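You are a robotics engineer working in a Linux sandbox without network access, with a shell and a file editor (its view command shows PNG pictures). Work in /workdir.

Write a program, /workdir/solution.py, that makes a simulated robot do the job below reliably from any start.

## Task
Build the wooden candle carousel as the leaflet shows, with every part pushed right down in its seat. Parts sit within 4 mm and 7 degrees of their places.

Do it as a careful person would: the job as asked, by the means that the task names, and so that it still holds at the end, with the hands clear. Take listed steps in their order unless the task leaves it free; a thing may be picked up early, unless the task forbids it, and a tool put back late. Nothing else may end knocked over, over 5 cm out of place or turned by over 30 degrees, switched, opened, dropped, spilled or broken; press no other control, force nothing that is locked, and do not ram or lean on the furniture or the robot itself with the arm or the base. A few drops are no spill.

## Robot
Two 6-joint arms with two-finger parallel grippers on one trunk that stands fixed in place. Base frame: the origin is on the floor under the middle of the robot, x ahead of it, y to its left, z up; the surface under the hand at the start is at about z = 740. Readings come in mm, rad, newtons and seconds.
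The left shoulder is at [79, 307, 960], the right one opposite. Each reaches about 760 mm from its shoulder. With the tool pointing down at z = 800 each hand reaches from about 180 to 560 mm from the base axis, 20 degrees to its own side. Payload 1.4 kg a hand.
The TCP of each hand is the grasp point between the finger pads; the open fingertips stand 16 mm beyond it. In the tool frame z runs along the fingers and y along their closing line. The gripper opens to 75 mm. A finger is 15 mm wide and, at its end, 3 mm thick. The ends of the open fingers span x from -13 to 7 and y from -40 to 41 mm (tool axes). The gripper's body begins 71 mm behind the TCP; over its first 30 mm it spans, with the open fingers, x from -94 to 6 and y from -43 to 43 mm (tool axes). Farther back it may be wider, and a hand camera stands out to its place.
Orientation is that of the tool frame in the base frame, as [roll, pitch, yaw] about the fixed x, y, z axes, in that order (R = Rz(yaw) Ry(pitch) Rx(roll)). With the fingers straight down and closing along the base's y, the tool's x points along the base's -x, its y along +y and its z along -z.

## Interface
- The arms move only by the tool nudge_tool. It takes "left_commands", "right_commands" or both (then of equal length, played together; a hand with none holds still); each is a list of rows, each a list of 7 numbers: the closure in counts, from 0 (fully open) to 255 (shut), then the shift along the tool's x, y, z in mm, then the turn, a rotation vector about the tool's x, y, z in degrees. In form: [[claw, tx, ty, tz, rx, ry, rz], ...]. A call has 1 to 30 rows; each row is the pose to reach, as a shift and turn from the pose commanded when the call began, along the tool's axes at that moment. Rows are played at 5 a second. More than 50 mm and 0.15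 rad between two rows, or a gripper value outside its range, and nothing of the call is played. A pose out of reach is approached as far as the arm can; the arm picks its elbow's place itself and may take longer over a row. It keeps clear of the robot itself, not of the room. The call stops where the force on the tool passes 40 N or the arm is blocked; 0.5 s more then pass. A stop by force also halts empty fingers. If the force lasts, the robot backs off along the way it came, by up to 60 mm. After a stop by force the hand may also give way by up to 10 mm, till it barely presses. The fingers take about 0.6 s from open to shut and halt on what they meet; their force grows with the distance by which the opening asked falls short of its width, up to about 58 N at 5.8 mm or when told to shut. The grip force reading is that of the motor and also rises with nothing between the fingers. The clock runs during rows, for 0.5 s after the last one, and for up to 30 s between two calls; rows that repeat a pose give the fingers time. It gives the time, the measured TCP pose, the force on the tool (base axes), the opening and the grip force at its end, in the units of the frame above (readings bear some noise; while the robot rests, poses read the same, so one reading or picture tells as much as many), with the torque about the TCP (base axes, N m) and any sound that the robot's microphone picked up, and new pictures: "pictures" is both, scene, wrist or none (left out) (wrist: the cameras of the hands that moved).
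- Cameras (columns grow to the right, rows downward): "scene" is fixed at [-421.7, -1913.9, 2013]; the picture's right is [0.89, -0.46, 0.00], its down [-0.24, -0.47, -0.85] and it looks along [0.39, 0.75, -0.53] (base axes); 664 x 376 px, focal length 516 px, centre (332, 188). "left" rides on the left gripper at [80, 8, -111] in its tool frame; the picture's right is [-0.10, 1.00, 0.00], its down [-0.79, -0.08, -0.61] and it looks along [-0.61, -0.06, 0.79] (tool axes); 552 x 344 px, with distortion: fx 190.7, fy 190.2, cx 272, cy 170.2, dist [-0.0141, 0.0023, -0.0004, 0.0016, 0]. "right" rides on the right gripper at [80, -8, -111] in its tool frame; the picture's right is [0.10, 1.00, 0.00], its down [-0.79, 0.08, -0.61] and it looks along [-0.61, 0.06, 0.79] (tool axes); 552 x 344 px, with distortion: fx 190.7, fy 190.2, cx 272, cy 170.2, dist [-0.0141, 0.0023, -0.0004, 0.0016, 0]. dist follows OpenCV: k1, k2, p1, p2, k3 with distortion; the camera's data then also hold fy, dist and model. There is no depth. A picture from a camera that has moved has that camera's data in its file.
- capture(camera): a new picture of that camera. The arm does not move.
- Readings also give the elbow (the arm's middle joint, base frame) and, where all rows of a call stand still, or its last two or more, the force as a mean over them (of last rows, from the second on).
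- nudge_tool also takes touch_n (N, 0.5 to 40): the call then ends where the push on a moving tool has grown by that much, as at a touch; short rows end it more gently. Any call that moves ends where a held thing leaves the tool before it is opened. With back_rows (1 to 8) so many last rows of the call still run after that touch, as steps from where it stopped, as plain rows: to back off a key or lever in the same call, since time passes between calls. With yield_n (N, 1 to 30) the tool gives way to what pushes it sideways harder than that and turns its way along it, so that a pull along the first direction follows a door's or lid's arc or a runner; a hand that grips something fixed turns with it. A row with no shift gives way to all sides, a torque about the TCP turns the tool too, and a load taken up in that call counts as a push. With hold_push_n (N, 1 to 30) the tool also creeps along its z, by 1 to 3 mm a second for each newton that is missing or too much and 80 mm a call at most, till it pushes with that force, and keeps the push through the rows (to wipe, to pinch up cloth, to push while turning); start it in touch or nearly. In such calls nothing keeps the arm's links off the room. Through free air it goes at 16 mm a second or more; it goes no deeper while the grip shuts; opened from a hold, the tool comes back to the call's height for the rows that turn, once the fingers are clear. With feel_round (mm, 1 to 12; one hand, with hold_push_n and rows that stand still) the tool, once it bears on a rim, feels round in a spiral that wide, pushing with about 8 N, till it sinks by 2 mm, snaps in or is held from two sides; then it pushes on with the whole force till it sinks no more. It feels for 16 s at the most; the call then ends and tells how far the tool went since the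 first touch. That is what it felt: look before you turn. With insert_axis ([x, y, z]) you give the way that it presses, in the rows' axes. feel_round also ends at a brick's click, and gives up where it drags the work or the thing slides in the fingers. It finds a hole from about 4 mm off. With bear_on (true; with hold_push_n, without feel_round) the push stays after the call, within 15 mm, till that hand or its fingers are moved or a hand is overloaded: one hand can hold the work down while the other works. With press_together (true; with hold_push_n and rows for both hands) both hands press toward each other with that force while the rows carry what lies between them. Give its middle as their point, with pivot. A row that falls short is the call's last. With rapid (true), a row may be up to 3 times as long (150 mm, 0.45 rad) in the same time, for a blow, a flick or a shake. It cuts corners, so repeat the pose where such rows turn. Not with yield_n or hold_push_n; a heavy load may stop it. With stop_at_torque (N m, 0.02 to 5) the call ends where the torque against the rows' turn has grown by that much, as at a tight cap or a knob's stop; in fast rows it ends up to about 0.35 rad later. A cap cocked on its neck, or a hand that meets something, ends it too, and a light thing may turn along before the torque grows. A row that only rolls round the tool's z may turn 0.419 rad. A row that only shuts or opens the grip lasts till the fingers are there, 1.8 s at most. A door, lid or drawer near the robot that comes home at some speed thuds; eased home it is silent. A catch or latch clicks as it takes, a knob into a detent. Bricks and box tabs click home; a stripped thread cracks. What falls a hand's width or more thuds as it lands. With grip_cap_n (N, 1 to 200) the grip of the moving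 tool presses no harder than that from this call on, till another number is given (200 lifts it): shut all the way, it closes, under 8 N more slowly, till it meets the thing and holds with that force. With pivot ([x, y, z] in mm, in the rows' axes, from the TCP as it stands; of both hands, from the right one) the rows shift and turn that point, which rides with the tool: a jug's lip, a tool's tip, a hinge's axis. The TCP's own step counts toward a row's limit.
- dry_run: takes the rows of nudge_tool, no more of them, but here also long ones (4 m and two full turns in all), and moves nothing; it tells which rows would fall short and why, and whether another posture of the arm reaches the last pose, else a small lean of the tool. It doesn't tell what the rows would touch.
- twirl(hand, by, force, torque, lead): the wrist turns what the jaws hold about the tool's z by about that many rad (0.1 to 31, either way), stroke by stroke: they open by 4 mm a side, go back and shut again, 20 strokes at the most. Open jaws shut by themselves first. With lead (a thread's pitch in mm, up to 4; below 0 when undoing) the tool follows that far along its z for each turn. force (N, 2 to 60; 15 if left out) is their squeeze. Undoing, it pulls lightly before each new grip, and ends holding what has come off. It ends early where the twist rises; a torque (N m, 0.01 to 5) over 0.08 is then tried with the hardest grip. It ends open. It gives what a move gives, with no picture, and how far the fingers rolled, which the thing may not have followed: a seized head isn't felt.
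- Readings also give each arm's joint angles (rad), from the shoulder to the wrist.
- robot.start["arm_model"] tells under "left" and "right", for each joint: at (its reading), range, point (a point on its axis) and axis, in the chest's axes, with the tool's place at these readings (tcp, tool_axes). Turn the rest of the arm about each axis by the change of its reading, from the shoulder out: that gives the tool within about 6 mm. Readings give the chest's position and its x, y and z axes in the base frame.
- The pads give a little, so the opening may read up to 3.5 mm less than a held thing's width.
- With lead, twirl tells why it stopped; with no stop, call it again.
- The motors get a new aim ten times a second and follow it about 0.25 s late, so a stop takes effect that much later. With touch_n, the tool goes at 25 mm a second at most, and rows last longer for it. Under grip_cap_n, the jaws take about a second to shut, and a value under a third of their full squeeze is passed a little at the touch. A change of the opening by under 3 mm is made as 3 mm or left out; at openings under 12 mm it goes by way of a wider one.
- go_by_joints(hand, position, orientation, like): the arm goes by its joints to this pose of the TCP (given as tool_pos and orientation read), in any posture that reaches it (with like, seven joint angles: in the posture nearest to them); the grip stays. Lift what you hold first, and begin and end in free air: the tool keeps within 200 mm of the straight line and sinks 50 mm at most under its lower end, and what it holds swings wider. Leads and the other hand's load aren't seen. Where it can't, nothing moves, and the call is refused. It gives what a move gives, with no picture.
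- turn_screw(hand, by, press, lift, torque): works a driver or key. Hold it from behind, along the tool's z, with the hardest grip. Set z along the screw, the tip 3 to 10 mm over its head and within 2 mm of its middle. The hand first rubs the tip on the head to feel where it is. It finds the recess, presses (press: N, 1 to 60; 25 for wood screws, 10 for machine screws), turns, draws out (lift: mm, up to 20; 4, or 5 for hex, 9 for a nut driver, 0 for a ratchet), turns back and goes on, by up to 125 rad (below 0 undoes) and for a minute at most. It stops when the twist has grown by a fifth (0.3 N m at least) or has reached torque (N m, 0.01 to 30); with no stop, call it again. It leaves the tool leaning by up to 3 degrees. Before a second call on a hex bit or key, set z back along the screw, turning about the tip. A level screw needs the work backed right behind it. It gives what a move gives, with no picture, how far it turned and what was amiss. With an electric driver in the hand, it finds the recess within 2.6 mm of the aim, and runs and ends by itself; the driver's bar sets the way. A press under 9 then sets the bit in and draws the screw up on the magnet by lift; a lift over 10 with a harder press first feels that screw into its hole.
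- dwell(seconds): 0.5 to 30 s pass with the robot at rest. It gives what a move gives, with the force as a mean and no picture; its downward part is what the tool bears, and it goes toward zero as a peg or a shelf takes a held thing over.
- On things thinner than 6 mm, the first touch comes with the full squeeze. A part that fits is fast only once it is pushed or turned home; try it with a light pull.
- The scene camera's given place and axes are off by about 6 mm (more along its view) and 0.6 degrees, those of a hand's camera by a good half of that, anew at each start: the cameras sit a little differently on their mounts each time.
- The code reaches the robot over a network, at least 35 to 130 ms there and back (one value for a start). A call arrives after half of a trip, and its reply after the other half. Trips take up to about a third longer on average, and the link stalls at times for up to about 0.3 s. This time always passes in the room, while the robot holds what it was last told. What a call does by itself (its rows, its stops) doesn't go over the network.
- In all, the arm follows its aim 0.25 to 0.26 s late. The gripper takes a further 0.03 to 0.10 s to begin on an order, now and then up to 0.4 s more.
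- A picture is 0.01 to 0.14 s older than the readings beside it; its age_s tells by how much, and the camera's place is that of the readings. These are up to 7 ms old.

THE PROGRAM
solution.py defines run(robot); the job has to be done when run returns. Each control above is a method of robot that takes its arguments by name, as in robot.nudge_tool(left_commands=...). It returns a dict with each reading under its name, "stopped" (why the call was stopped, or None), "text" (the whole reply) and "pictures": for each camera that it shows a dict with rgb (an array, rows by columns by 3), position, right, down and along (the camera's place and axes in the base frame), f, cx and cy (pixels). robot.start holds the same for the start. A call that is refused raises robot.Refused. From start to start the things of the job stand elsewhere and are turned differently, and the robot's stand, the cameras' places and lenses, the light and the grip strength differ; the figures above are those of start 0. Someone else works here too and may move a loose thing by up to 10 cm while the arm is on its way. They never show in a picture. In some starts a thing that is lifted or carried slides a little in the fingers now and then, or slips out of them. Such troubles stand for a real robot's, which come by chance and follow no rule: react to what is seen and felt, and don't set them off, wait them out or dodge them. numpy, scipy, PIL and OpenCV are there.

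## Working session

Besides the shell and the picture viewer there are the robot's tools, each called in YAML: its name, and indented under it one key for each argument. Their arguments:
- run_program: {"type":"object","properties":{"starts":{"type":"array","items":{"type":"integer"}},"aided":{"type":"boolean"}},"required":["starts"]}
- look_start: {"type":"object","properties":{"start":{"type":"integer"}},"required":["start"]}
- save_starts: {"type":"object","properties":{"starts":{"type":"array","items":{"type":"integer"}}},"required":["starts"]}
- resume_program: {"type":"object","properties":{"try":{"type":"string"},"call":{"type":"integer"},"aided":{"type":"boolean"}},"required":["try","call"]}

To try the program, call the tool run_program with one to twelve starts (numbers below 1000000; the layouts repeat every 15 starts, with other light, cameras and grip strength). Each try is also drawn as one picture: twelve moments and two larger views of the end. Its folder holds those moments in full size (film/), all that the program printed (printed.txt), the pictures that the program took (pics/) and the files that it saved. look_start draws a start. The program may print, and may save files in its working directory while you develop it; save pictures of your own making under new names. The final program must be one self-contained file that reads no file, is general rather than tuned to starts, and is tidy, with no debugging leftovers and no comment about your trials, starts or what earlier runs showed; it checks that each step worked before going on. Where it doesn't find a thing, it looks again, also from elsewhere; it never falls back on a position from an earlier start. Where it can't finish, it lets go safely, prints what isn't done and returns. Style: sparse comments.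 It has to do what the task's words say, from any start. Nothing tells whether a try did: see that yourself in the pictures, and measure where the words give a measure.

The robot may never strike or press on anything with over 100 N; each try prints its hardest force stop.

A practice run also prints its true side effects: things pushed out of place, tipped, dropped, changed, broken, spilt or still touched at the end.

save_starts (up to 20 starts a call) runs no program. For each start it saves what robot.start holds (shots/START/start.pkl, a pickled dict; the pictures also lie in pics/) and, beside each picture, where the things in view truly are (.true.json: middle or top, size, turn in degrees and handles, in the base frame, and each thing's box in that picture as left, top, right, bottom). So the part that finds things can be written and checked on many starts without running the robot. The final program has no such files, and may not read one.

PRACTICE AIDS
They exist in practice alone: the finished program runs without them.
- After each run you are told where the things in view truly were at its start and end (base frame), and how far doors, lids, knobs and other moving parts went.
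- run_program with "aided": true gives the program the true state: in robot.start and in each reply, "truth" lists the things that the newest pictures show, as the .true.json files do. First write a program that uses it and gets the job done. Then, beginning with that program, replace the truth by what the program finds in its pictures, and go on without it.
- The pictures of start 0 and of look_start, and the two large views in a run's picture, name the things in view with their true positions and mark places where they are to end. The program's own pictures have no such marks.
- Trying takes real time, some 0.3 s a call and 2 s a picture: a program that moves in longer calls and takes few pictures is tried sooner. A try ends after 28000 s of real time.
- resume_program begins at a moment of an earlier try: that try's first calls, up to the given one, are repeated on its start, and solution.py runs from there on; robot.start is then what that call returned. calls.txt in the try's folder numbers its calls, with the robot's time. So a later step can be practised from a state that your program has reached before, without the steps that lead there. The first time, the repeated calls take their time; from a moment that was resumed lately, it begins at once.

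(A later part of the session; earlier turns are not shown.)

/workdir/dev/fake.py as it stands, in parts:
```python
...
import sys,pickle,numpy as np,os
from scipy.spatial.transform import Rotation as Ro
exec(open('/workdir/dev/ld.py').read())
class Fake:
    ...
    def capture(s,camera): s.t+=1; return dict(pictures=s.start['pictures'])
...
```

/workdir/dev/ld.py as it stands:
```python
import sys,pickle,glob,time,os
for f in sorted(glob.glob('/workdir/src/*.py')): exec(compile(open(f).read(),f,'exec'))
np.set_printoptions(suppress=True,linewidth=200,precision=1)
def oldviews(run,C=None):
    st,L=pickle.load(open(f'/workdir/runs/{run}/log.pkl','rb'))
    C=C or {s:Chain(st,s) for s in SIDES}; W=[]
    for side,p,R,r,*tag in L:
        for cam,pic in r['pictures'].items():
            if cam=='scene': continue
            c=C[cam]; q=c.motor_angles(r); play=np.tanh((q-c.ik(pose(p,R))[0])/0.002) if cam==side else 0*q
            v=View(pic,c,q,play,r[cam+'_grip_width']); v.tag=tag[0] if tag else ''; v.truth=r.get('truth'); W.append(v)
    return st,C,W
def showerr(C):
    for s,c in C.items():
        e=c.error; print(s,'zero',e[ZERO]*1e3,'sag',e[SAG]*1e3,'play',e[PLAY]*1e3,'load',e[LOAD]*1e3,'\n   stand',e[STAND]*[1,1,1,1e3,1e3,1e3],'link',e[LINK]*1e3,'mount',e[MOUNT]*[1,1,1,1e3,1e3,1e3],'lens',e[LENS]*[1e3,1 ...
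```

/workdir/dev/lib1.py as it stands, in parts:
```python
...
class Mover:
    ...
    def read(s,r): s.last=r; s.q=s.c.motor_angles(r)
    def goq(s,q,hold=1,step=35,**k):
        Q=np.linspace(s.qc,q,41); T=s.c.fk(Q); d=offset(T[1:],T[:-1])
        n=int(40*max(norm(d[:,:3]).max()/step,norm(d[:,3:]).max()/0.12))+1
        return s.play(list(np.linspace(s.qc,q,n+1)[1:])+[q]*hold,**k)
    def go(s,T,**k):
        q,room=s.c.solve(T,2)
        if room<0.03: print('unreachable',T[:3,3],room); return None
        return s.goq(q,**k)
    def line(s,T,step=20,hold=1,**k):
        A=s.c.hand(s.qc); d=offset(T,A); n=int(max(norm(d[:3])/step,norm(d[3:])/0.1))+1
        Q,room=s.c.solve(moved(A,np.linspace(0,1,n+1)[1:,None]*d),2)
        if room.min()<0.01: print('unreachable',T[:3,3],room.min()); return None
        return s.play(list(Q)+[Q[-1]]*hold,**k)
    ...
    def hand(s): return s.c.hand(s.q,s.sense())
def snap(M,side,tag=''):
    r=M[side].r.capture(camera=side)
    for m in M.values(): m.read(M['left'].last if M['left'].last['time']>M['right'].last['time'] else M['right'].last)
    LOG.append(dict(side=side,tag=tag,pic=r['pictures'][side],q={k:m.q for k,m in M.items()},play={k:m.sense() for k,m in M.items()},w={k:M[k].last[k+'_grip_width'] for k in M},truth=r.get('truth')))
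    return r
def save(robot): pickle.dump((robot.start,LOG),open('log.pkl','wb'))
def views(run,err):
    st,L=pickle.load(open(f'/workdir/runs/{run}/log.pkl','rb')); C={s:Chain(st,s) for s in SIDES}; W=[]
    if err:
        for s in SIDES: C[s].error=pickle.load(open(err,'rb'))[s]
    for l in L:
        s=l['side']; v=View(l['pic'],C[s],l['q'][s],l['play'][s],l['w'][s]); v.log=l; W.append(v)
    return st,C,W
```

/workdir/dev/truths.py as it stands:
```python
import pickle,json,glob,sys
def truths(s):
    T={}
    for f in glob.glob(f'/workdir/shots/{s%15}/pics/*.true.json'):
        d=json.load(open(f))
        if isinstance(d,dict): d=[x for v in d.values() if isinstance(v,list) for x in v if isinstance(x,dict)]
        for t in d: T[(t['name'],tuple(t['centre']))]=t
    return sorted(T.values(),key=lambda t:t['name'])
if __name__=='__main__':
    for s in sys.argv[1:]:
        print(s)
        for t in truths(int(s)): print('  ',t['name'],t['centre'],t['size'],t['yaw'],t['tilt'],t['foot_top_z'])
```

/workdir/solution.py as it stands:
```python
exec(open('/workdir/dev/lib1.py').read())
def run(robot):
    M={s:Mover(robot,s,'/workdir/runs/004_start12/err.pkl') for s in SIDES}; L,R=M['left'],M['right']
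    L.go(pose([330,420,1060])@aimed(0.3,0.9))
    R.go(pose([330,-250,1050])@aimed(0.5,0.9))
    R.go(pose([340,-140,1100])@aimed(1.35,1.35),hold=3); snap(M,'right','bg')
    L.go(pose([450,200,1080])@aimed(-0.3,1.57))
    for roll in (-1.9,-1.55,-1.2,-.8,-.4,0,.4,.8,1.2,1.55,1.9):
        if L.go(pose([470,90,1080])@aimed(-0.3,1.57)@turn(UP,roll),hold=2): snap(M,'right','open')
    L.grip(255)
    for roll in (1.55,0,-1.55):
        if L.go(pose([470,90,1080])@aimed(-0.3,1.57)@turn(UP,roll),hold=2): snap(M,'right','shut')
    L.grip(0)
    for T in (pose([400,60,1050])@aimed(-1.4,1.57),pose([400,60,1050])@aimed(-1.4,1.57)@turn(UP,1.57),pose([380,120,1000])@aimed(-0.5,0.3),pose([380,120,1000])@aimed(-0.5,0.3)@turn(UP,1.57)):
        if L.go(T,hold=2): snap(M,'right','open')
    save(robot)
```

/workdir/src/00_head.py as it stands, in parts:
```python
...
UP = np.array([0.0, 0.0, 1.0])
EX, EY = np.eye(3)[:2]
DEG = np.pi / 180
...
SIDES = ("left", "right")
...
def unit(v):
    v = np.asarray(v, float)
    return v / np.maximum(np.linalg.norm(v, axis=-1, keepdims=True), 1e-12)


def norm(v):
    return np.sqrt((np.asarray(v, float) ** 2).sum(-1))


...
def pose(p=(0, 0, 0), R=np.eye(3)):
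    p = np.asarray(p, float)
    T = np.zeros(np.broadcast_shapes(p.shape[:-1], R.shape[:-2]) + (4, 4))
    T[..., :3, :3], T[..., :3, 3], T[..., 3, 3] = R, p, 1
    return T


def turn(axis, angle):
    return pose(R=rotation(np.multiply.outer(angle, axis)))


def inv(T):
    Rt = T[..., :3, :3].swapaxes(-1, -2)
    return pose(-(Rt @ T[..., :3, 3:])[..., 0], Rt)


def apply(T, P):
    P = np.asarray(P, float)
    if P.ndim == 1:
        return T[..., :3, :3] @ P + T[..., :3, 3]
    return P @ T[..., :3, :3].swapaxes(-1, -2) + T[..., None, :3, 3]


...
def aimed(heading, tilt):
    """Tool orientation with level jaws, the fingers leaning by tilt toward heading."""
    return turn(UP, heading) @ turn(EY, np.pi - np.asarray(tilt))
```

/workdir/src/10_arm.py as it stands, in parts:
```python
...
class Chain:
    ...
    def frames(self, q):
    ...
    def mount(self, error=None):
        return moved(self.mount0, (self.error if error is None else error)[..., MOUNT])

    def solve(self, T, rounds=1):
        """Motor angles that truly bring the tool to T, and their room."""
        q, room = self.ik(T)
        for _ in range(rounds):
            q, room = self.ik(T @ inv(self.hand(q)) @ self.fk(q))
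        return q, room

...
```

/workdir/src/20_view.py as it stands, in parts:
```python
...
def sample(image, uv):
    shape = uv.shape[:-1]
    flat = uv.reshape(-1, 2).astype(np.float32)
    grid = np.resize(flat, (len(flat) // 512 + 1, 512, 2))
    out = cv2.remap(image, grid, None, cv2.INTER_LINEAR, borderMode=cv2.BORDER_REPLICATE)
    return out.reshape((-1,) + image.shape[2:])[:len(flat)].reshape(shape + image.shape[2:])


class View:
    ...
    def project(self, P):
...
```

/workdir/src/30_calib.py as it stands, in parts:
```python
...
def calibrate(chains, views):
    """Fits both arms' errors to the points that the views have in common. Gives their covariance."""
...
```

View /workdir/v/a.png

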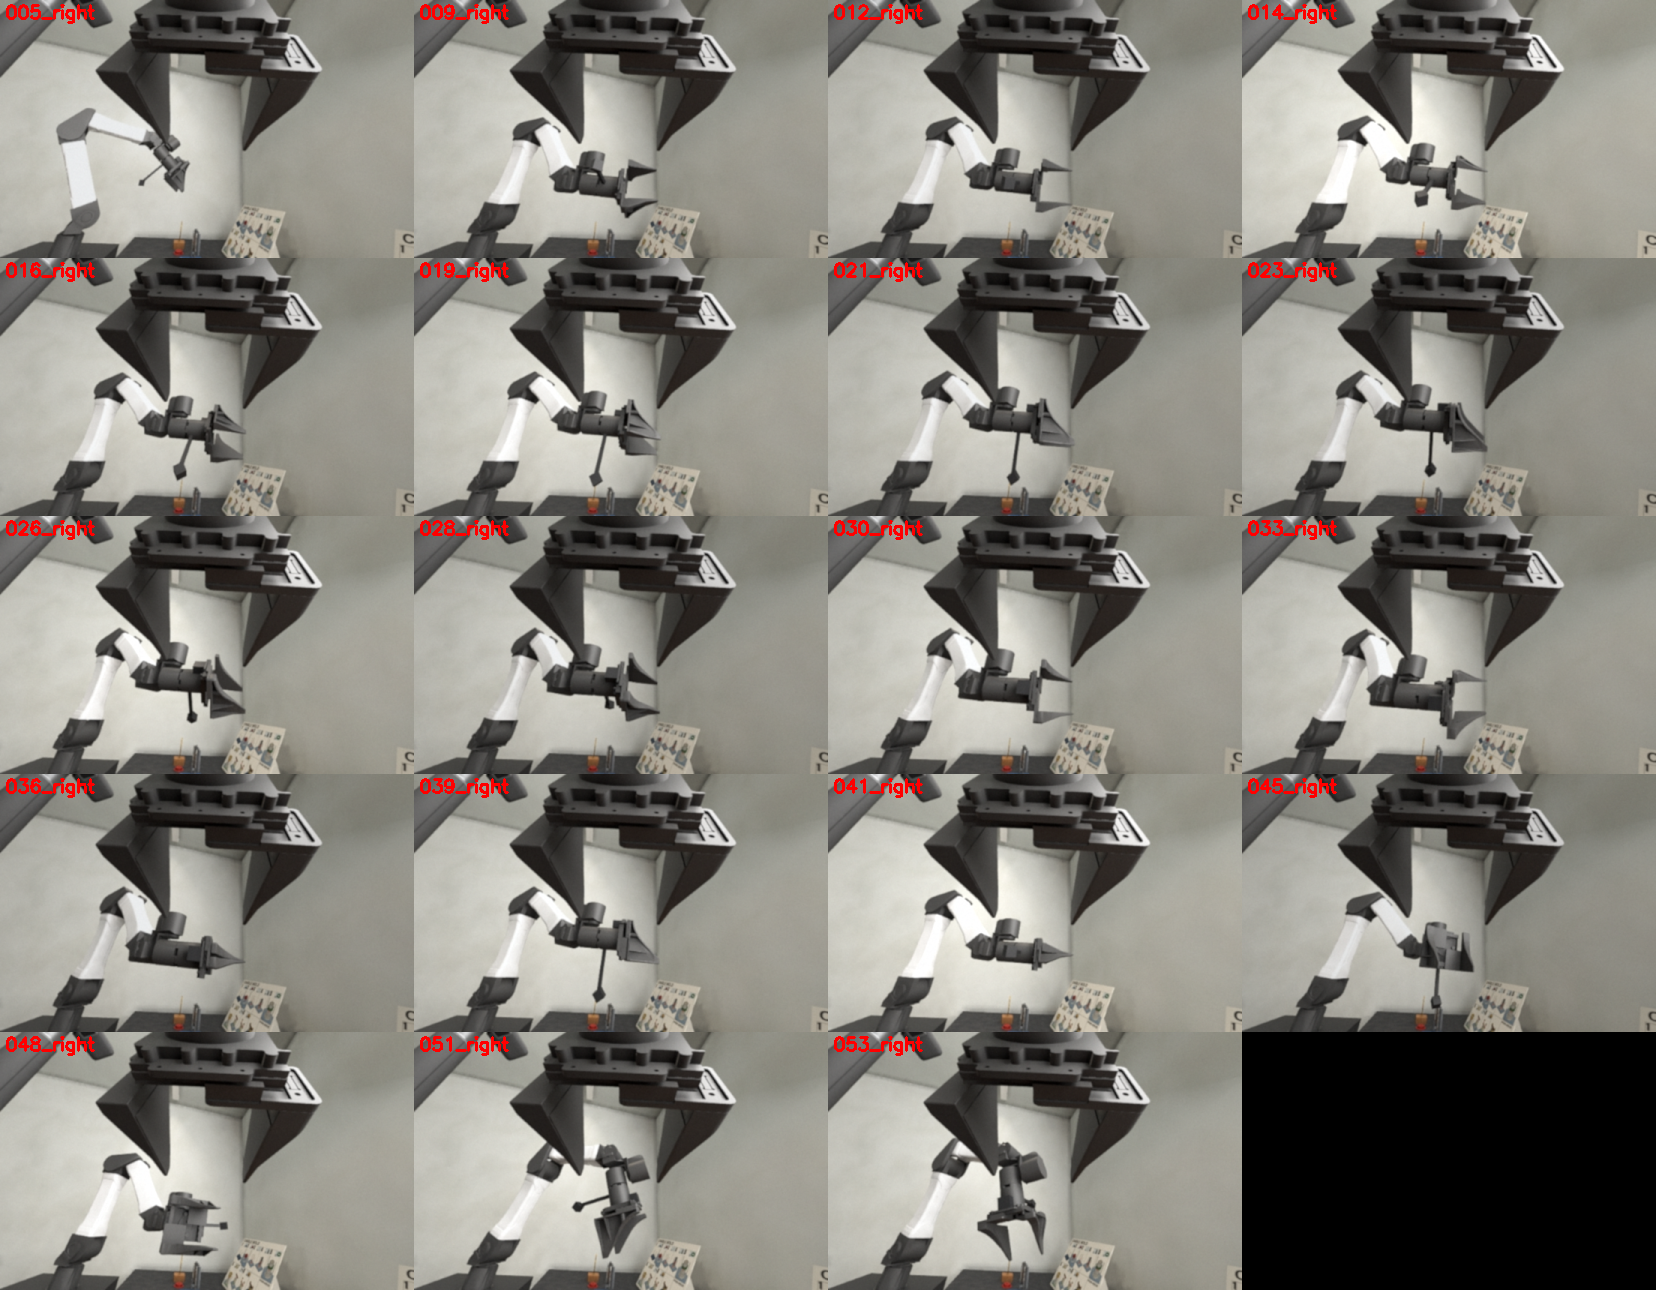

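```bash
cd /workdir; export OMP_NUM_THREADS=1 OPENBLAS_NUM_THREADS=1; cat > dev/hand1.py <<'E'
exec(open('/workdir/dev/lib1.py').read())
st,C,W=views('007_start12','/workdir/runs/004_start12/err.pkl')
def rect(v,axes,fixed,sc=3):
    H=C['left'].hand(v.log['q']['left'],v.log['play']['left'])
    zs=np.arange(-240,30,1/sc); us=np.arange(-130,110,1/sc)
    P=np.zeros((len(us),len(zs),3)); P[...,2]=zs[None]; P[...,axes]=us[:,None]; P[...,1-axes]=fixed
    im=sample(v.rgb,v.project(apply(H,P.reshape(-1,3))).reshape(len(us),len(zs),2))[...,::-1]
    im=(255*(im/255.)**0.7).astype(np.uint8).copy()
    for z in range(-240,30,20):
        cv2.line(im,((z+240)*sc,0),((z+240)*sc,999),(0,0,255) if z==0 else (0,160,0),1); cv2.putText(im,str(z),((z+240)*sc+2,12),0,.4,(255,0,0),1)
    for u in range(-120,110,20):
        cv2.line(im,(0,(u+130)*sc),(999,(u+130)*sc),(0,0,255) if u==0 else (0,160,0),1); cv2.putText(im,str(u),(2,(u+130)*sc-2),0,.4,(255,0,0),1)
    print(apply(inv(H),v.eye))
    return im
cv2.imwrite('/workdir/v/a.png',np.vstack([np.hstack([rect(W[13],0,0),rect(W[2],1,-10)]),np.hstack([rect(W[6],0,0),rect(W[14],1,-10)])]))
E
python3 dev/hand1.py
```

```text
[  22.2 -379.9  -38.6]
[382.6  21.6 -36.8]
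[  30.5 -383.8  -36.9]
[382.   31.5 -39.8]
```

View /workdir/v/a.png

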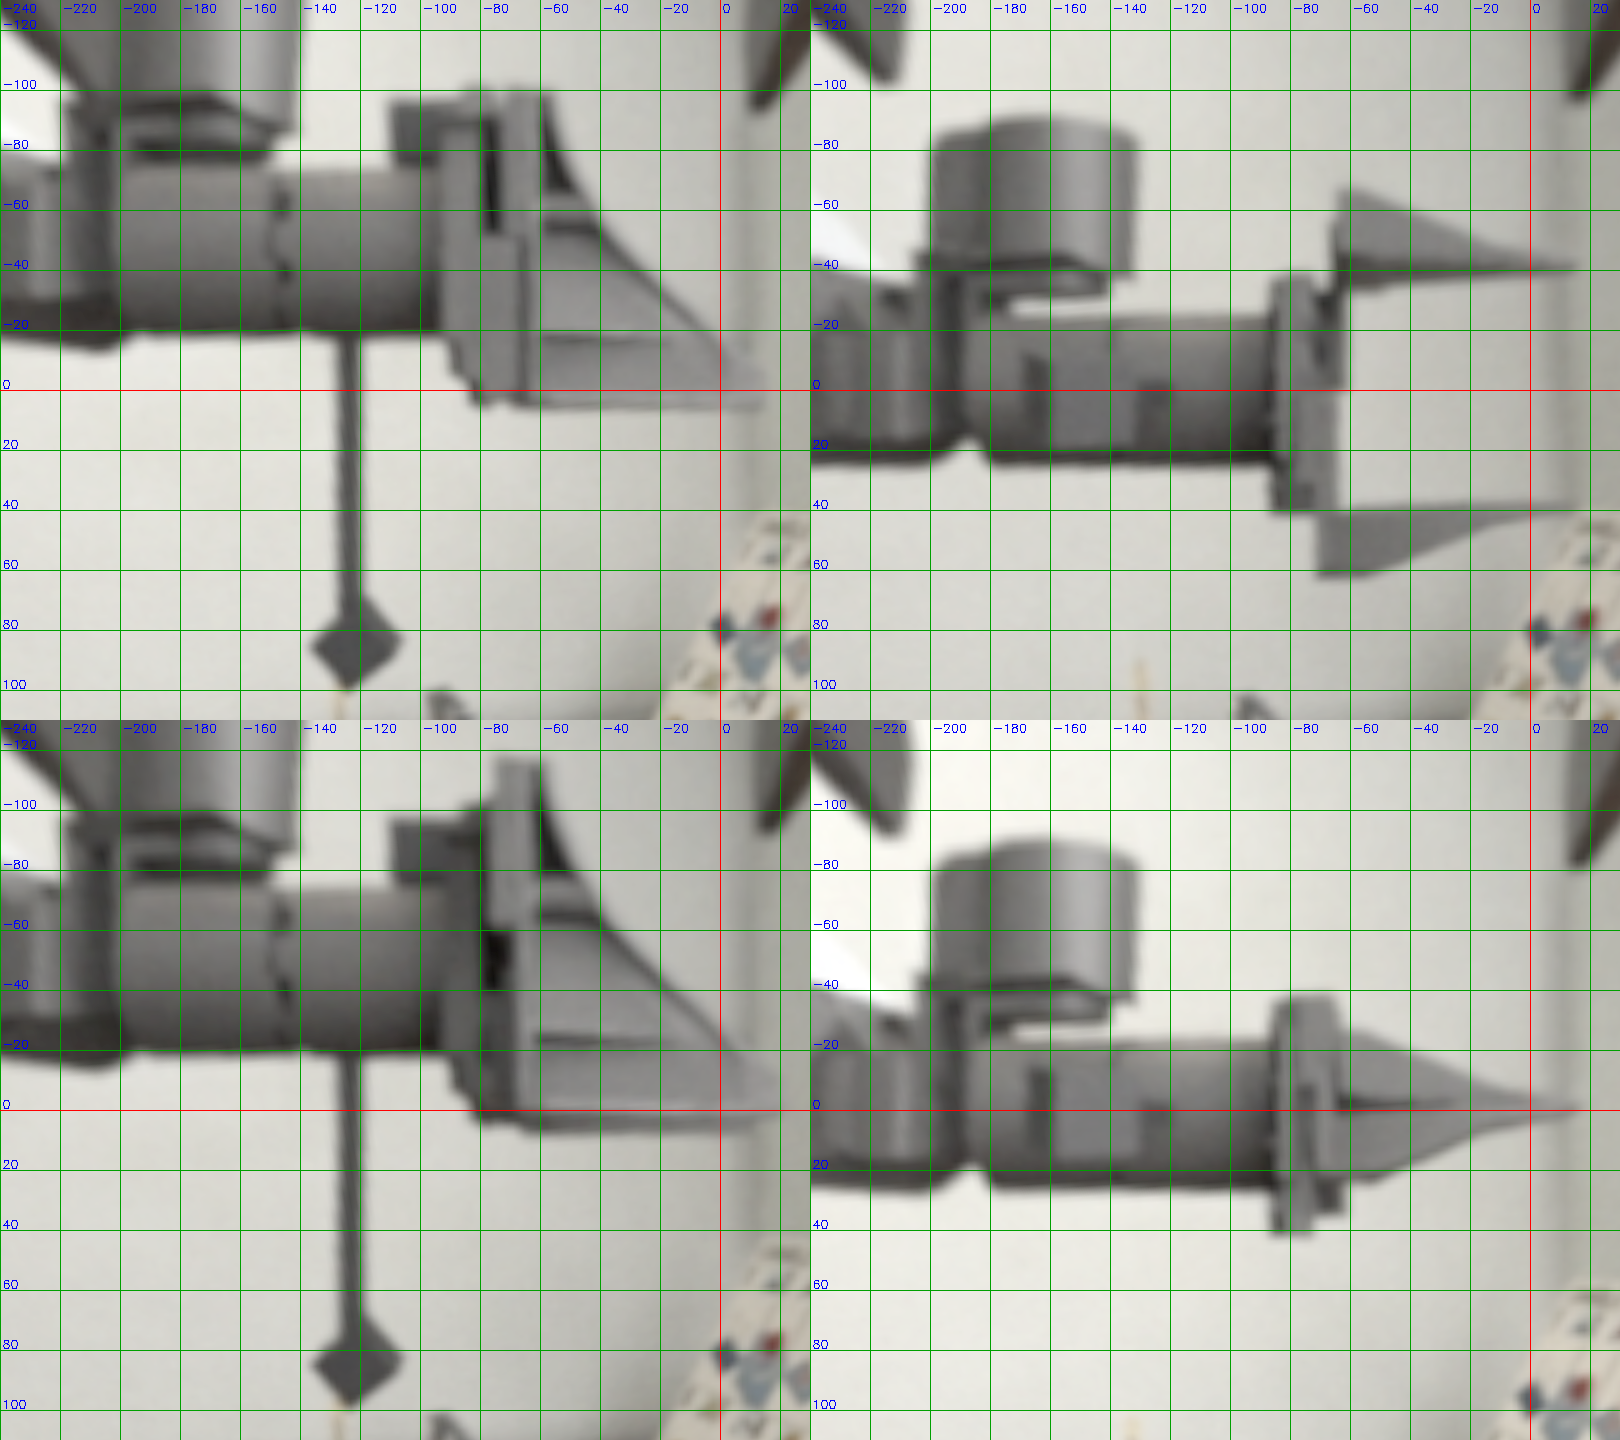

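```bash
cd /workdir; export OMP_NUM_THREADS=1 OPENBLAS_NUM_THREADS=1
python3 - <<'E'
exec(open('/workdir/dev/ld.py').read())
st,C,W=oldviews('004_start7')
cov,ag=calibrate([C[s] for s in SIDES],W[::3]); showerr(C)
pickle.dump({s:C[s].error for s in SIDES},open('/workdir/runs/004_start7/err.pkl','wb'))
cv2.imwrite('/workdir/v/a.png',np.vstack([np.hstack([W[i].rgb[::-1,::-1,::-1] for i in r]) for r in ((20,28,34),(50,60,70))]))
E
python3 dev/truths.py 7
```

```text
left zero [-20.2  13.5   7.2  12.2   8.7 -28.8] sag [0.  0.7 0.2 5.2 6.6 4.9] play [ 2.8  0.7 -0.1  0.1  1.   0.8] load [0.  0.6 0.  1.  1.5 0.8] 
   stand [  6.1  -1.6  -2.    2.4 -28.2   0. ] link [ 0.4 -0.1  0.5] mount [ 1.9  3.5  0.3  2.3  3.9 -0.8] lens [-0.2 -0.5 -0.6]
right zero [ 31.1  -6.3   0.7 -80.8  21.5 -36.2] sag [0.  0.7 0.2 5.1 6.  4.9] play [2.7 0.3 0.3 0.2 1.3 0.7] load [0.  0.5 0.  1.4 1.3 0.8] 
   stand [-6.1  1.6  2.5  1.  -6.1  0. ] link [-2.4  0.9 -0.3] mount [ 0.1  2.7 -2.6  0.8 -4.2 -1.2] lens [-0.1 -0.4 -0.4]
7
   carousel base [430.0, -208.0, 758.0] [196.0, 196.0, 36.0] -89.0 0 [740.0, 776.0]
   crossbar [635.0, -221.0, 747.0] [184.0, 24.0, 14.0] -100.0 0 [740.0, 754.0]
   green tree [354.0, 194.0, 771.0] [26.0, 26.0, 62.0] 179.0 0 [740.0, 803.0]
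   green tree [578.0, -67.0, 771.0] [26.0, 26.0, 62.0] -8.0 0 [740.0, 803.0]
   green tree [327.0, 109.0, 771.0] [26.0, 26.0, 62.0] -100.0 0 [740.0, 803.0]
   red hub [539.0, 188.0, 759.0] [58.0, 58.0, 39.0] 141.0 0 [740.0, 779.0]
   spindle [458.0, 68.0, 839.0] [18.0, 18.0, 189.0] -90.0 1 [744.0, 933.0]
   turned pillar [460.0, 120.0, 825.0] [18.0, 18.0, 151.0] -90.0 0 [750.0, 901.0]
   turned pillar [460.0, 16.0, 825.0] [18.0, 18.0, 151.0] -90.0 0 [750.0, 901.0]
   vane [335.0, -369.0, 747.0] [94.0, 36.0, 33.0] 8.0 32 [714.0, 780.0]
   vane [504.0, -386.0, 747.0] [94.0, 36.0, 33.0] -141.0 32 [714.0, 780.0]
   vane [321.0, -527.0, 747.0] [94.0, 36.0, 33.0] 138.0 32 [714.0, 780.0]
   vane [599.0, -469.0, 747.0] [94.0, 36.0, 33.0] 59.0 32 [714.0, 780.0]
   vane [507.0, -656.0, 751.0] [94.0, 36.0, 33.0] -16.0 86 [726.0, 777.0]
   vane [497.0, -554.0, 751.0] [94.0, 36.0, 33.0] -81.0 86 [726.0, 777.0]
   white turntable [654.0, 151.0, 753.0] [100.0, 100.0, 27.0] 98.0 0 [740.0, 767.0]
```

View /workdir/v/a.png

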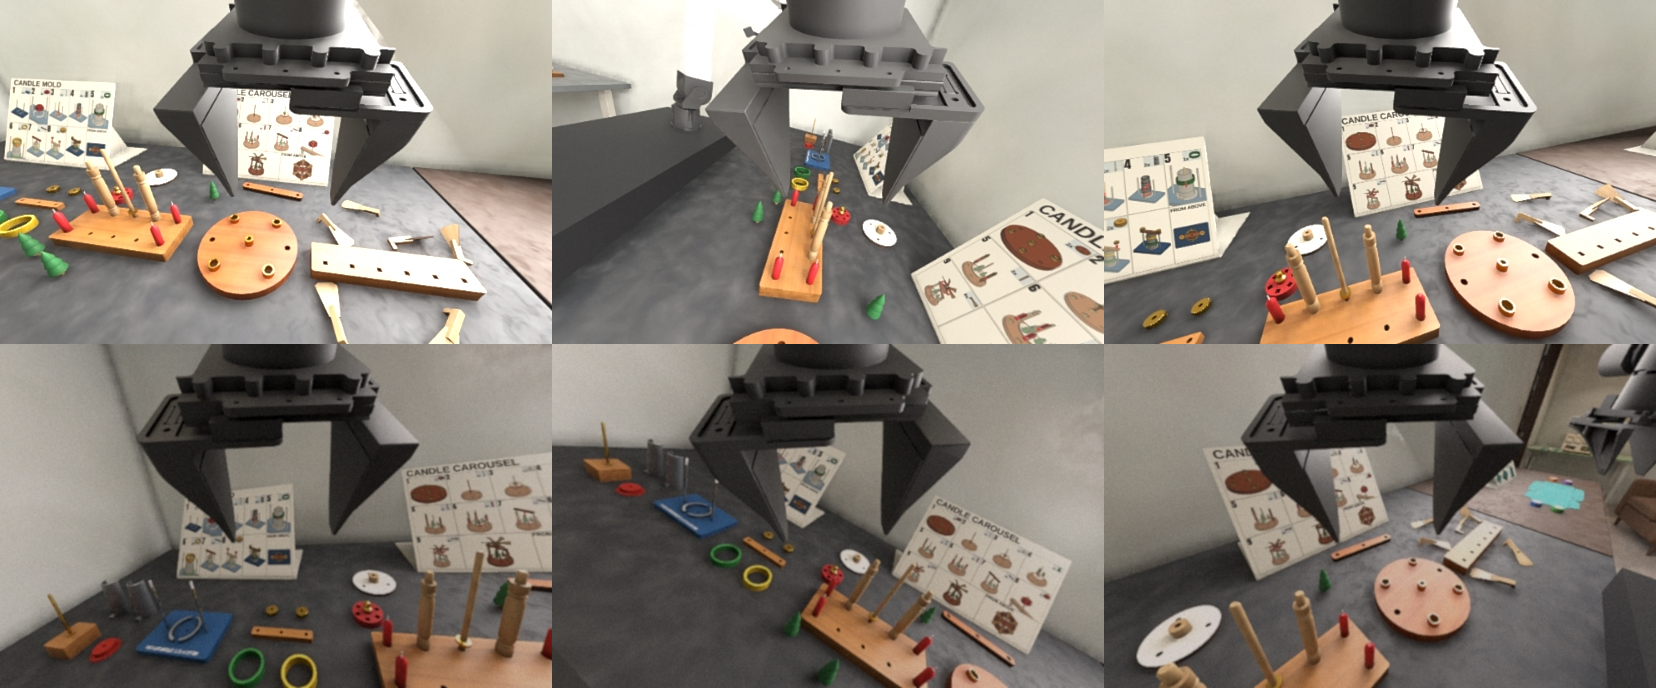

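```bash
cd /workdir; export OMP_NUM_THREADS=1 OPENBLAS_NUM_THREADS=1; sed -i 's/^from scipy.spatial.transform import Rotation/from scipy.spatial import ConvexHull\nfrom scipy.spatial.transform import Rotation/' src/00_head.py
cat > src/05_shape.py <<'E'


# ---------------------------------------------------------------- shapes

WOOD, RED, GREEN, WHITE, BLACK = range(5)


def ring(radius, spacing):
    a = np.linspace(0, 2 * np.pi, max(int(2 * np.pi * radius / spacing), 8), endpoint=False)
    return np.c_[np.cos(a), np.sin(a), 0 * a]


def between(a, b, spacing):
    n = int(norm(np.subtract(b, a)) / spacing) + 1
    return np.add(a, np.outer((np.arange(n) + 0.5) / n, np.subtract(b, a)))


def table_of(*columns):
    n = max(len(c) for c in columns if np.ndim(c) == 2)
    return np.hstack([np.broadcast_to(c, (n, np.shape(c)[-1] if np.ndim(c) else 1)) for c in columns])


class Round:
    """A convex turned solid, given by its (radius, height) pairs from below.

    Rows of edges: place, direction, the two faces' normals, colour, is it a hole's rim.
    Rows of flanks: place on the axis, radius, normal (outward, upward), colour.
    """

    def __init__(self, profile, colour=WOOD, at=(0, 0)):
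        outline = np.array([(0, profile[0][1]), *profile, (0, profile[-1][1])], float)
        normals = unit(np.diff(outline, axis=0)[:, ::-1] * [1, -1])
        at, widest = np.array([*at, 0.0]), outline[:, 0].max()
        spacing, around = 1.5 + widest / 30, ring(1, 2 * np.arccos(widest / (widest + 0.2)))
        self.planes, self.edges, self.flanks, self.surface = [], [], [], []
        for k, (a, b) in enumerate(itertools.pairwise(outline)):
            n, before = normals[k], normals[k - 1]
            sides = (around if abs(n[0]) > 1e-6 else around[:1]) * n[0] + UP * n[1]
            self.planes.append(table_of(sides, -(sides @ at + n @ a)[:, None]))
            self.surface += [at + ring(r, 3) * r + UP * z for r, z in between(a, b, 3)]
            if k:
                out = ring(a[0], spacing)
                self.edges.append(table_of(at + out * a[0] + UP * a[1], np.cross(UP, out),
                                           out * before[0] + UP * before[1], out * n[0] + UP * n[1], colour, 0))
            if abs(n[0]) > 1e-6:
                r, z = between(a, b, spacing).T
                self.flanks.append(table_of(at + np.outer(z, UP), r[:, None], n, colour))
        self.corners = np.concatenate([at + around * r + UP * z for r, z in profile])


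class Block:
    """The convex hull of some corners."""

    def __init__(self, corners, colour=WOOD):
        self.corners = np.array(corners, float)
        hull = ConvexHull(self.corners)
        self.planes, self.edges, self.flanks, self.surface = [np.unique(hull.equations.round(4), axis=0)], [], [], []
        for f, (corner, normal) in enumerate(zip(self.corners[hull.simplices], hull.equations[:, :3])):
            for k, g in enumerate(hull.neighbors[f]):
                a, b, other = corner[k - 1], corner[k - 2], hull.equations[g, :3]
                if g > f and normal @ other < 0.999:
                    self.edges.append(table_of(between(a, b, 1.5 + norm(b - a) / 80), unit(b - a), normal, other, colour, 0))
                    self.surface.append(between(a, b, 3))
            self.surface += [between(corner[0] + t * (corner[1] - corner[0]), corner[0] + t * (corner[2] - corner[0]), 4)
                             for t in between([0], [1], 4 / norm(corner - corner[0]).max())[:, 0]]


def box(x, y, z, colour=WOOD):
    return Block(list(itertools.product(x, y, z)), colour)


def round_hole(centre, radius, colour=WOOD):
    out = ring(radius, 1.2)
    return table_of(centre + out * radius, np.cross(UP, out), UP, -out, colour, 1)


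def square_hole(seat, width, colour=WOOD):
    sides = [(seat @ turn(UP, k * np.pi / 2))[:3, :3].T for k in range(4)]
    return np.concatenate([table_of(seat[:3, 3] + between(x - y, x + y, 2.4 / width) * width / 2, y, UP, -x, colour, 1)
                           for x, y, _ in sides])


def thinned(P, spacing):
    cells = np.floor(P / spacing).astype(np.int64) @ [1, 1 << 20, 1 << 40]
    return P[np.unique(cells, return_index=True)[1]]


class Shape:
    """A union of convex solids, with the rims of its holes."""

    def __init__(self, solids, holes=()):
        self.solids = [np.concatenate(s.planes).astype(np.float32) for s in solids]
        self.corners = np.concatenate([s.corners for s in solids])
        self.middle = (self.corners.min(0) + self.corners.max(0)) / 2
        self.radius = norm(self.corners - self.middle).max()
        self.flanks = np.concatenate([np.zeros((0, 7))] + [f for s in solids for f in s.flanks])
        edges = np.concatenate([e for s in solids for e in s.edges] + list(holes))
        self.edges = edges[self.distance(edges[:, :3]) > -0.4]
        surface = np.concatenate([p for s in solids for p in s.surface] + [self.corners])
        self.surface = thinned(surface[self.distance(surface) > -0.4], 2.5)

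    def distance(self, P):
        """How far P lies outside, at the least."""
        flat = np.ascontiguousarray(P.reshape(-1, 3).T, np.float32)
        return np.min([(s[:, :3] @ flat + s[:, 3:]).max(0) for s in self.solids], 0).reshape(P.shape[:-1])

    def hides(self, eye, P, margin=-0.4):
        """Whether the shape, grown by margin, lies between the eye and P."""
        hidden = np.zeros(len(P), bool)
        d = P - eye
        t = np.clip(d @ (self.middle - eye) / (d * d).sum(1), 0, 1)
        near = np.nonzero(norm(eye + d * t[:, None] - self.middle) < self.radius + margin + 1)[0]
        d = np.ascontiguousarray(d[near].T, np.float32)
        for s in self.solids if len(near) else ():
            slope = s[:, :3] @ d
            cross = (margin - s[:, 3] - s[:, :3] @ eye).astype(np.float32)[:, None] / np.where(slope == 0, 1e-9, slope)
            hidden[near] |= np.where(slope < 0, cross, 0).max(0, initial=0) < np.where(slope >= 0, cross, 1).min(0, initial=1)
        return hidden

    def outline(self, eye):
        """Edges as seen from eye: place, direction, outward, colour, kind (0 outline, 1 hole's rim, 2 crease)."""
        e = self.edges
        first, second = (((eye - e[:, :3]) * e[:, k:k + 3]).sum(1) > 0 for k in (6, 9))
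        rim = e[:, 13] > 0
        crease = first & second & ~rim & ((e[:, 6:9] * e[:, 9:12]).sum(1) < 0.6)
        keep = np.where(rim, first, (first != second) | crease)
        rows = [np.c_[e[:, :6], np.where(rim[:, None], e[:, 9:12], e[:, 6:9] + e[:, 9:12]), e[:, 12], rim + 2 * crease][keep]]
        f = self.flanks
        to_eye = eye - f[:, :3]
        cosine = (f[:, 3] - f[:, 5] / f[:, 4] * to_eye[:, 2]) / np.maximum(norm(to_eye[:, :2]), 1e-6)
        f, to_eye, cosine = (a[abs(cosine) < 0.98] for a in (f, to_eye, cosine))
        for side in (-1, 1):
            a = np.arctan2(to_eye[:, 1], to_eye[:, 0]) + side * np.arccos(cosine)
            out = np.c_[np.cos(a), np.sin(a), 0 * a]
            rows.append(np.c_[f[:, :3] + out * f[:, 3:4], UP * f[:, 4:5] - out * f[:, 5:6],
                              out * f[:, 4:5] + UP * f[:, 5:6], f[:, 6], 0 * a])
        return np.concatenate(rows)


def wedge(*sections):
    """A piece of the finger: sections of (z, least x, thickness), its pad in the plane y = 0."""
    return Block([(x, y, z) for z, back, thick in sections for x in (back, 6.5) for y in (0, thick)], BLACK)


FINGER = Shape([wedge((16, -5, 2.5), (2, -13, 3.5), (-18, -32, 7.5)),
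                wedge((-18, -32, 7.5), (-44, -58, 19), (-55, -74, 25), (-71, -74, 25)),
                wedge((-55, -74, 25), (-60, -95, 25), (-71, -95, 25))])
PALM = Shape([box((-95, 6.5), (-43, 43), (-92, -62), BLACK), box((-97, -60), (-25, 25), (-111, -90), BLACK),
              Round([(30, -205), (30, -90)], BLACK, (-45, 0))])
CAMERA = Shape([Block([(x, y, z) for x, z in ((82, -105), (101, -124), (86, -137), (67, -120)) for y in (-22, 22)], BLACK),
                box((-20, 70), (-12, 12), (-129, -119), BLACK)])
E
cat > dev/closeups.py <<'E'
exec(open('/workdir/dev/lib1.py').read())
sys.path.insert(0,'/workdir/dev'); from truths import truths
def cloud_of(n):
    P=[]
    T=truths(n)
    for t in T:
        c=np.array(t['centre']); s=np.array(t['size'])/2
        if t['name']=='vane': s=np.array([50,22,22])
        sol=Round([(s[0],-s[2]),(s[0],s[2])]) if s[0]==s[1] else box((-s[0],s[0]),(-s[1],s[1]),(-s[2],s[2]))
        P.append(apply(pose(c)@turn(UP,t['yaw']*DEG),Shape([sol]).surface))
        if t['name']=='spindle': P.append(apply(pose(c*[1,1,0]+[-20,0,0])@turn(UP,t['yaw']*DEG),Shape([box((-125,125),(-55,55),(740,815))]).surface))
        if t['name']=='carousel base':
            P.append(Shape([Block([(x,c[1]+y,z) for x,z in ((690,740),(790,1020),(900,740)) for y in (-240,240)])]).surface)
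            P.append(Shape([box((385,480),(c[1]-420,c[1]-110),(740,770))]).surface)
    P.append(Shape([box((250,800),(270,900),(740,860))]).surface)
    return thinned(np.concatenate(P),7)
def clear(c,q,cloud,w=75):
    T=c.hand(q); pts=c.frames(q)[0]
    X=apply(inv(T),cloud[norm(cloud-apply(T,[-20,0,-90]))<230])
    d=[99]
    if len(X):
        F=X.copy(); F[:,1]=abs(F[:,1])-w/2
        d+=[FINGER.distance(F).min(),PALM.distance(X).min(),CAMERA.distance(X).min()]
    for p in (pts[3],pts[4],(pts[3]+pts[4])/2): d+=[norm(cloud-p).min()-50,p[2]-50-740,p[0]-50-130]
    for s in (-1,1): d.append(apply(T,FINGER.corners*[1,s,1]+[0,s*w/2,0])[:,2].min()-740)
    K=apply(T,np.r_[PALM.corners,CAMERA.corners]); d+=[K[:,2].min()-740,K[:,0].min()-130]
    return min(d)
def safe(c,qs,cloud,m=15):
    return all(clear(c,q,cloud)>m for a,b in zip(qs,qs[1:]) for q in np.linspace(a,b,int(abs(a-b).max()/0.06)+2))
def lifted(c,q,z):
    T=c.hand(q)
    for back in (0,30,60,100,150):
        U=T.copy(); U[2,3]=max(z,U[2,3]); U[:2,3]-=back*unit(U[:2,3]-c.points[0,:2]); r,room=c.solve(U)
        if room>0.05: return r
    return q
def travel(m,q,cloud):
    for z in (0,900,960,1020,1080):
        for qs in ([m.qc,lifted(m.c,m.qc,z),lifted(m.c,q,z),q],):
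            if safe(m.c,qs,cloud):
                for x in qs[1:-1]:
                    if abs(x-m.qc).max()>0.02: m.goq(x,hold=0)
                m.goq(q,hold=2,step=25); return True
    return False
rng=np.random.default_rng(0)
def viewpoint(m,X,az,el,dist,cloud,n=30000):
    c=m.c; a=az*DEG+rng.normal(0,.15,n); e=el*DEG+rng.normal(0,.08,n); d=dist*rng.uniform(1,2.2,n)
    ray=np.c_[np.cos(a)*np.cos(e),np.sin(a)*np.cos(e),-np.sin(e)]
    T=turn(UP,a+rng.normal(0,.35,n))@turn(EY,np.pi-rng.uniform(-.5,1.3,n))@turn(EX,rng.normal(0,.3,n))@turn(UP,rng.normal(0,.4,n))
    T[:,:3,3]=X-ray*d[:,None]-(T[:,:3,:3]@c.mount()[:3,3])
    Y=apply(inv(T@c.mount()),X); u,v=Y[:,0]/Y[:,2],Y[:,1]/Y[:,2]
    q,room=c.solve(T)
    ok=(Y[:,2]>0)&(room>0.12)&(abs(u)<.8)&(v<-.2)&(v>-.6)
    cost=d/dist+3*abs(e-el*DEG)+abs(a-az*DEG)+abs(u)*.3+abs(v+.4)
    for i in sorted(np.nonzero(ok)[0],key=lambda i:cost[i])[:300]:
        if clear(c,q[i],cloud)>17: return q[i],d[i]
    return None,0
E
cat > solution.py <<'E'
exec(open('/workdir/dev/closeups.py').read())
def run(robot):
    M={s:Mover(robot,s,'/workdir/runs/004_start7/err.pkl') for s in SIDES}; L,R=M['left'],M['right']
    cloud=cloud_of(7)
    L.go(pose([230,480,1020])@aimed(0.8,0.3))
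    def shots(m,todo):
        for name,X,vs in todo:
            for az,el,d in vs:
                q,dd=viewpoint(m,np.array(X,float),az,el,d,cloud)
                if q is None or not travel(m,q,cloud): print('skip',name,az,el); continue
                snap(M,m.side,name)
        save(robot)
    shots(R,[('base',(430,-208,760),[(0,75,190),(10,30,150),(60,45,150),(-40,40,150)]),
             ('vane',(335,-369,747),[(0,70,130),(-60,25,90),(60,25,90),(0,20,90)]),
             ('vane',(321,-527,747),[(-40,70,130),(-90,25,90),(10,20,90)]),
             ('vane',(497,-554,751),[(-20,70,130),(-10,30,100),(-70,30,100)]),
             ('board',(430,-470,760),[(-20,70,200),(-70,30,200)]),
             ('bar',(635,-221,750),[(0,55,140),(30,30,130)]),
             ('tree',(578,-67,770),[(25,15,90),(50,10,90)]),
             ('tree',(327,109,770),[(50,10,80),(70,40,80)]),
             ('rack',(460,16,870),[(40,10,90),(40,40,90)]),
             ('rack',(460,40,790),[(30,15,110),(45,30,110)]),
             ('rack',(415,-30,790),[(40,10,80)]),
             ('rack',(458,68,900),[(30,15,90)]),
             ('rack',(440,68,780),[(40,60,220)])])
    travel(R,R.c.solve(pose([230,-480,1020])@aimed(-0.8,0.3))[0],cloud)
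    cloud=cloud[(cloud[:,1]<265)|(cloud[:,2]<790)|(cloud[:,1]>480)]
    shots(L,[('hub',(539,188,760),[(-20,70,130),(-60,25,90),(-70,50,100),(-90,15,90)]),
             ('turntable',(654,151,750),[(-20,55,130),(-60,25,110),(-70,45,110)]),
             ('tree',(354,194,770),[(-30,10,80)]),
             ('rack',(440,68,780),[(-40,60,200),(-30,25,170)])])
E
time python3 dev/fake.py 7
```

```text
skip vane 0 70
skip vane 0 20
skip tree 25 15
skip tree 50 10
skip tree 50 10
skip rack 30 15
skip rack 45 30
skip rack 40 10
skip hub -20 70
skip hub -60 25
skip hub -70 50
skip hub -90 15
skip turntable -20 55
skip turntable -60 25
skip turntable -70 45
skip tree -30 10
skip rack -40 60
skip rack -30 25
ok, time 154.4
real	0m59.265s
user	0m54.192s
sys	0m1.492s
```

```bash
cd /workdir; export OMP_NUM_THREADS=1 OPENBLAS_NUM_THREADS=1; sed -i "s/print('skip',name,az,el)/print('skip',name,az,el,q is None,clear(m.c,m.qc,cloud))/; s/L.go(pose(\[230,480,1020\])@aimed(0.8,0.3))/L.go(pose([300,480,1020])@aimed(0.7,0.3))/; s/pose(\[230,-480,1020\])/pose([300,-480,1020])/" solution.py; sed -i 's/p\[0\]-50-130\]/max(p[0]-50-130,p[2]-1050)]/; s/K\[:,0\].min()-130\]/np.maximum(K[:,0]-130,K[:,2]-990).min()]/; s/\[:300\]/[:900]/' dev/closeups.py; time python3 dev/fake.py 7
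```

```text
skip vane 0 20 True 17.29467
skip tree 50 10 True 17.376503
skip rack 30 15 True 18.317549
skip rack 45 30 True 18.317549
ok, time 257.99999999999994
real	1m16.503s
user	1m11.862s
sys	0m1.370s
```

run_program:
  starts: [7]
  aided: true

```text
start 7: the program ran to its end; ended at 302 s after 140 calls; force stops 0; side effects: none; picture: runs/008_start7/film.png
truly, at the start (base frame, mm): carousel base middle [430.0, -208.0, 758.0], turned -89.0 degrees; spindle middle [458.0, 68.0, 839.0], turned -90.0 degrees; white turntable middle [654.0, 151.0, 753.0], turned 98.0 degrees; green tree middle [354.0, 194.0, 771.0], turned 179.0 degrees; green tree middle [578.0, -67.0, 771.0], turned -8.0 degrees; green tree middle [327.0, 109.0, 771.0], turned -100.0 degrees; turned pillar middle [460.0, 120.0, 825.0], turned -90.0 degrees; turned pillar middle [460.0, 16.0, 825.0], turned -90.0 degrees; crossbar middle [635.0, -221.0, 747.0], turned -100.0 degrees; red hub middle [539.0, 188.0, 759.0], turned 141.0 degrees; vane middle [335.0, -369.0, 747.0], turned 8.0 degrees; vane middle [504.0, -386.0, 747.0], turned -141.0 degrees; vane middle [321.0, -527.0, 747.0], turned 138.0 degrees; vane middle [599.0, -469.0, 747.0], turned 59.0 degrees; vane middle [507.0, -656.0, 751.0], turned -16.0 degrees; vane middle [497.0, -554.0, 751.0], turned -81.0 degrees
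truly, at the end (base frame, mm): carousel base middle [430.0, -208.0, 758.0], turned -89.0 degrees; spindle middle [458.0, 68.0, 839.0], turned -90.0 degrees; white turntable middle [654.0, 151.0, 753.0], turned 98.0 degrees; green tree middle [354.0, 194.0, 771.0], turned 179.0 degrees; green tree middle [578.0, -67.0, 771.0], turned -8.0 degrees; green tree middle [327.0, 109.0, 771.0], turned -100.0 degrees; turned pillar middle [460.0, 120.0, 825.0], turned -90.0 degrees; turned pillar middle [460.0, 16.0, 825.0], turned -90.0 degrees; crossbar middle [635.0, -221.0, 747.0], turned -100.0 degrees; red hub middle [539.0, 188.0, 759.0], turned 141.0 degrees; vane middle [335.0, -369.0, 747.0], turned 8.0 degrees; vane middle [504.0, -386.0, 747.0], turned -141.0 degrees; vane middle [321.0, -527.0, 747.0], turned 138.0 degrees; vane middle [599.0, -469.0, 747.0], turned 59.0 degrees; vane middle [507.0, -656.0, 751.0], turned -16.0 degrees; vane middle [497.0, -554.0, 751.0], turned -81.0 degrees
skip vane 0 20 True 17.29467
skip tree 50 10 True 17.376503
skip rack 30 15 True 18.317549
skip rack 45 30 True 18.317549
```

```bash
cd /workdir; python3 - <<'E'
exec(open('/workdir/dev/lib1.py').read())
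st,C,W=views('008_start7','/workdir/runs/004_start7/err.pkl')
ims=[]
for i,v in enumerate(W):
    im=cv2.resize(v.rgb[::-1,::-1,::-1][110:],None,fx=.72,fy=.72,interpolation=cv2.INTER_AREA).copy(); cv2.putText(im,f"{i} {v.log['tag']}",(5,18),0,.6,(0,0,255),2); ims.append(im)
while len(ims)%4: ims.append(0*im)
cv2.imwrite('v/a.png',np.vstack([np.hstack(ims[i:i+4]) for i in range(0,len(ims),4)]))
E
```

```text
(no output)
```

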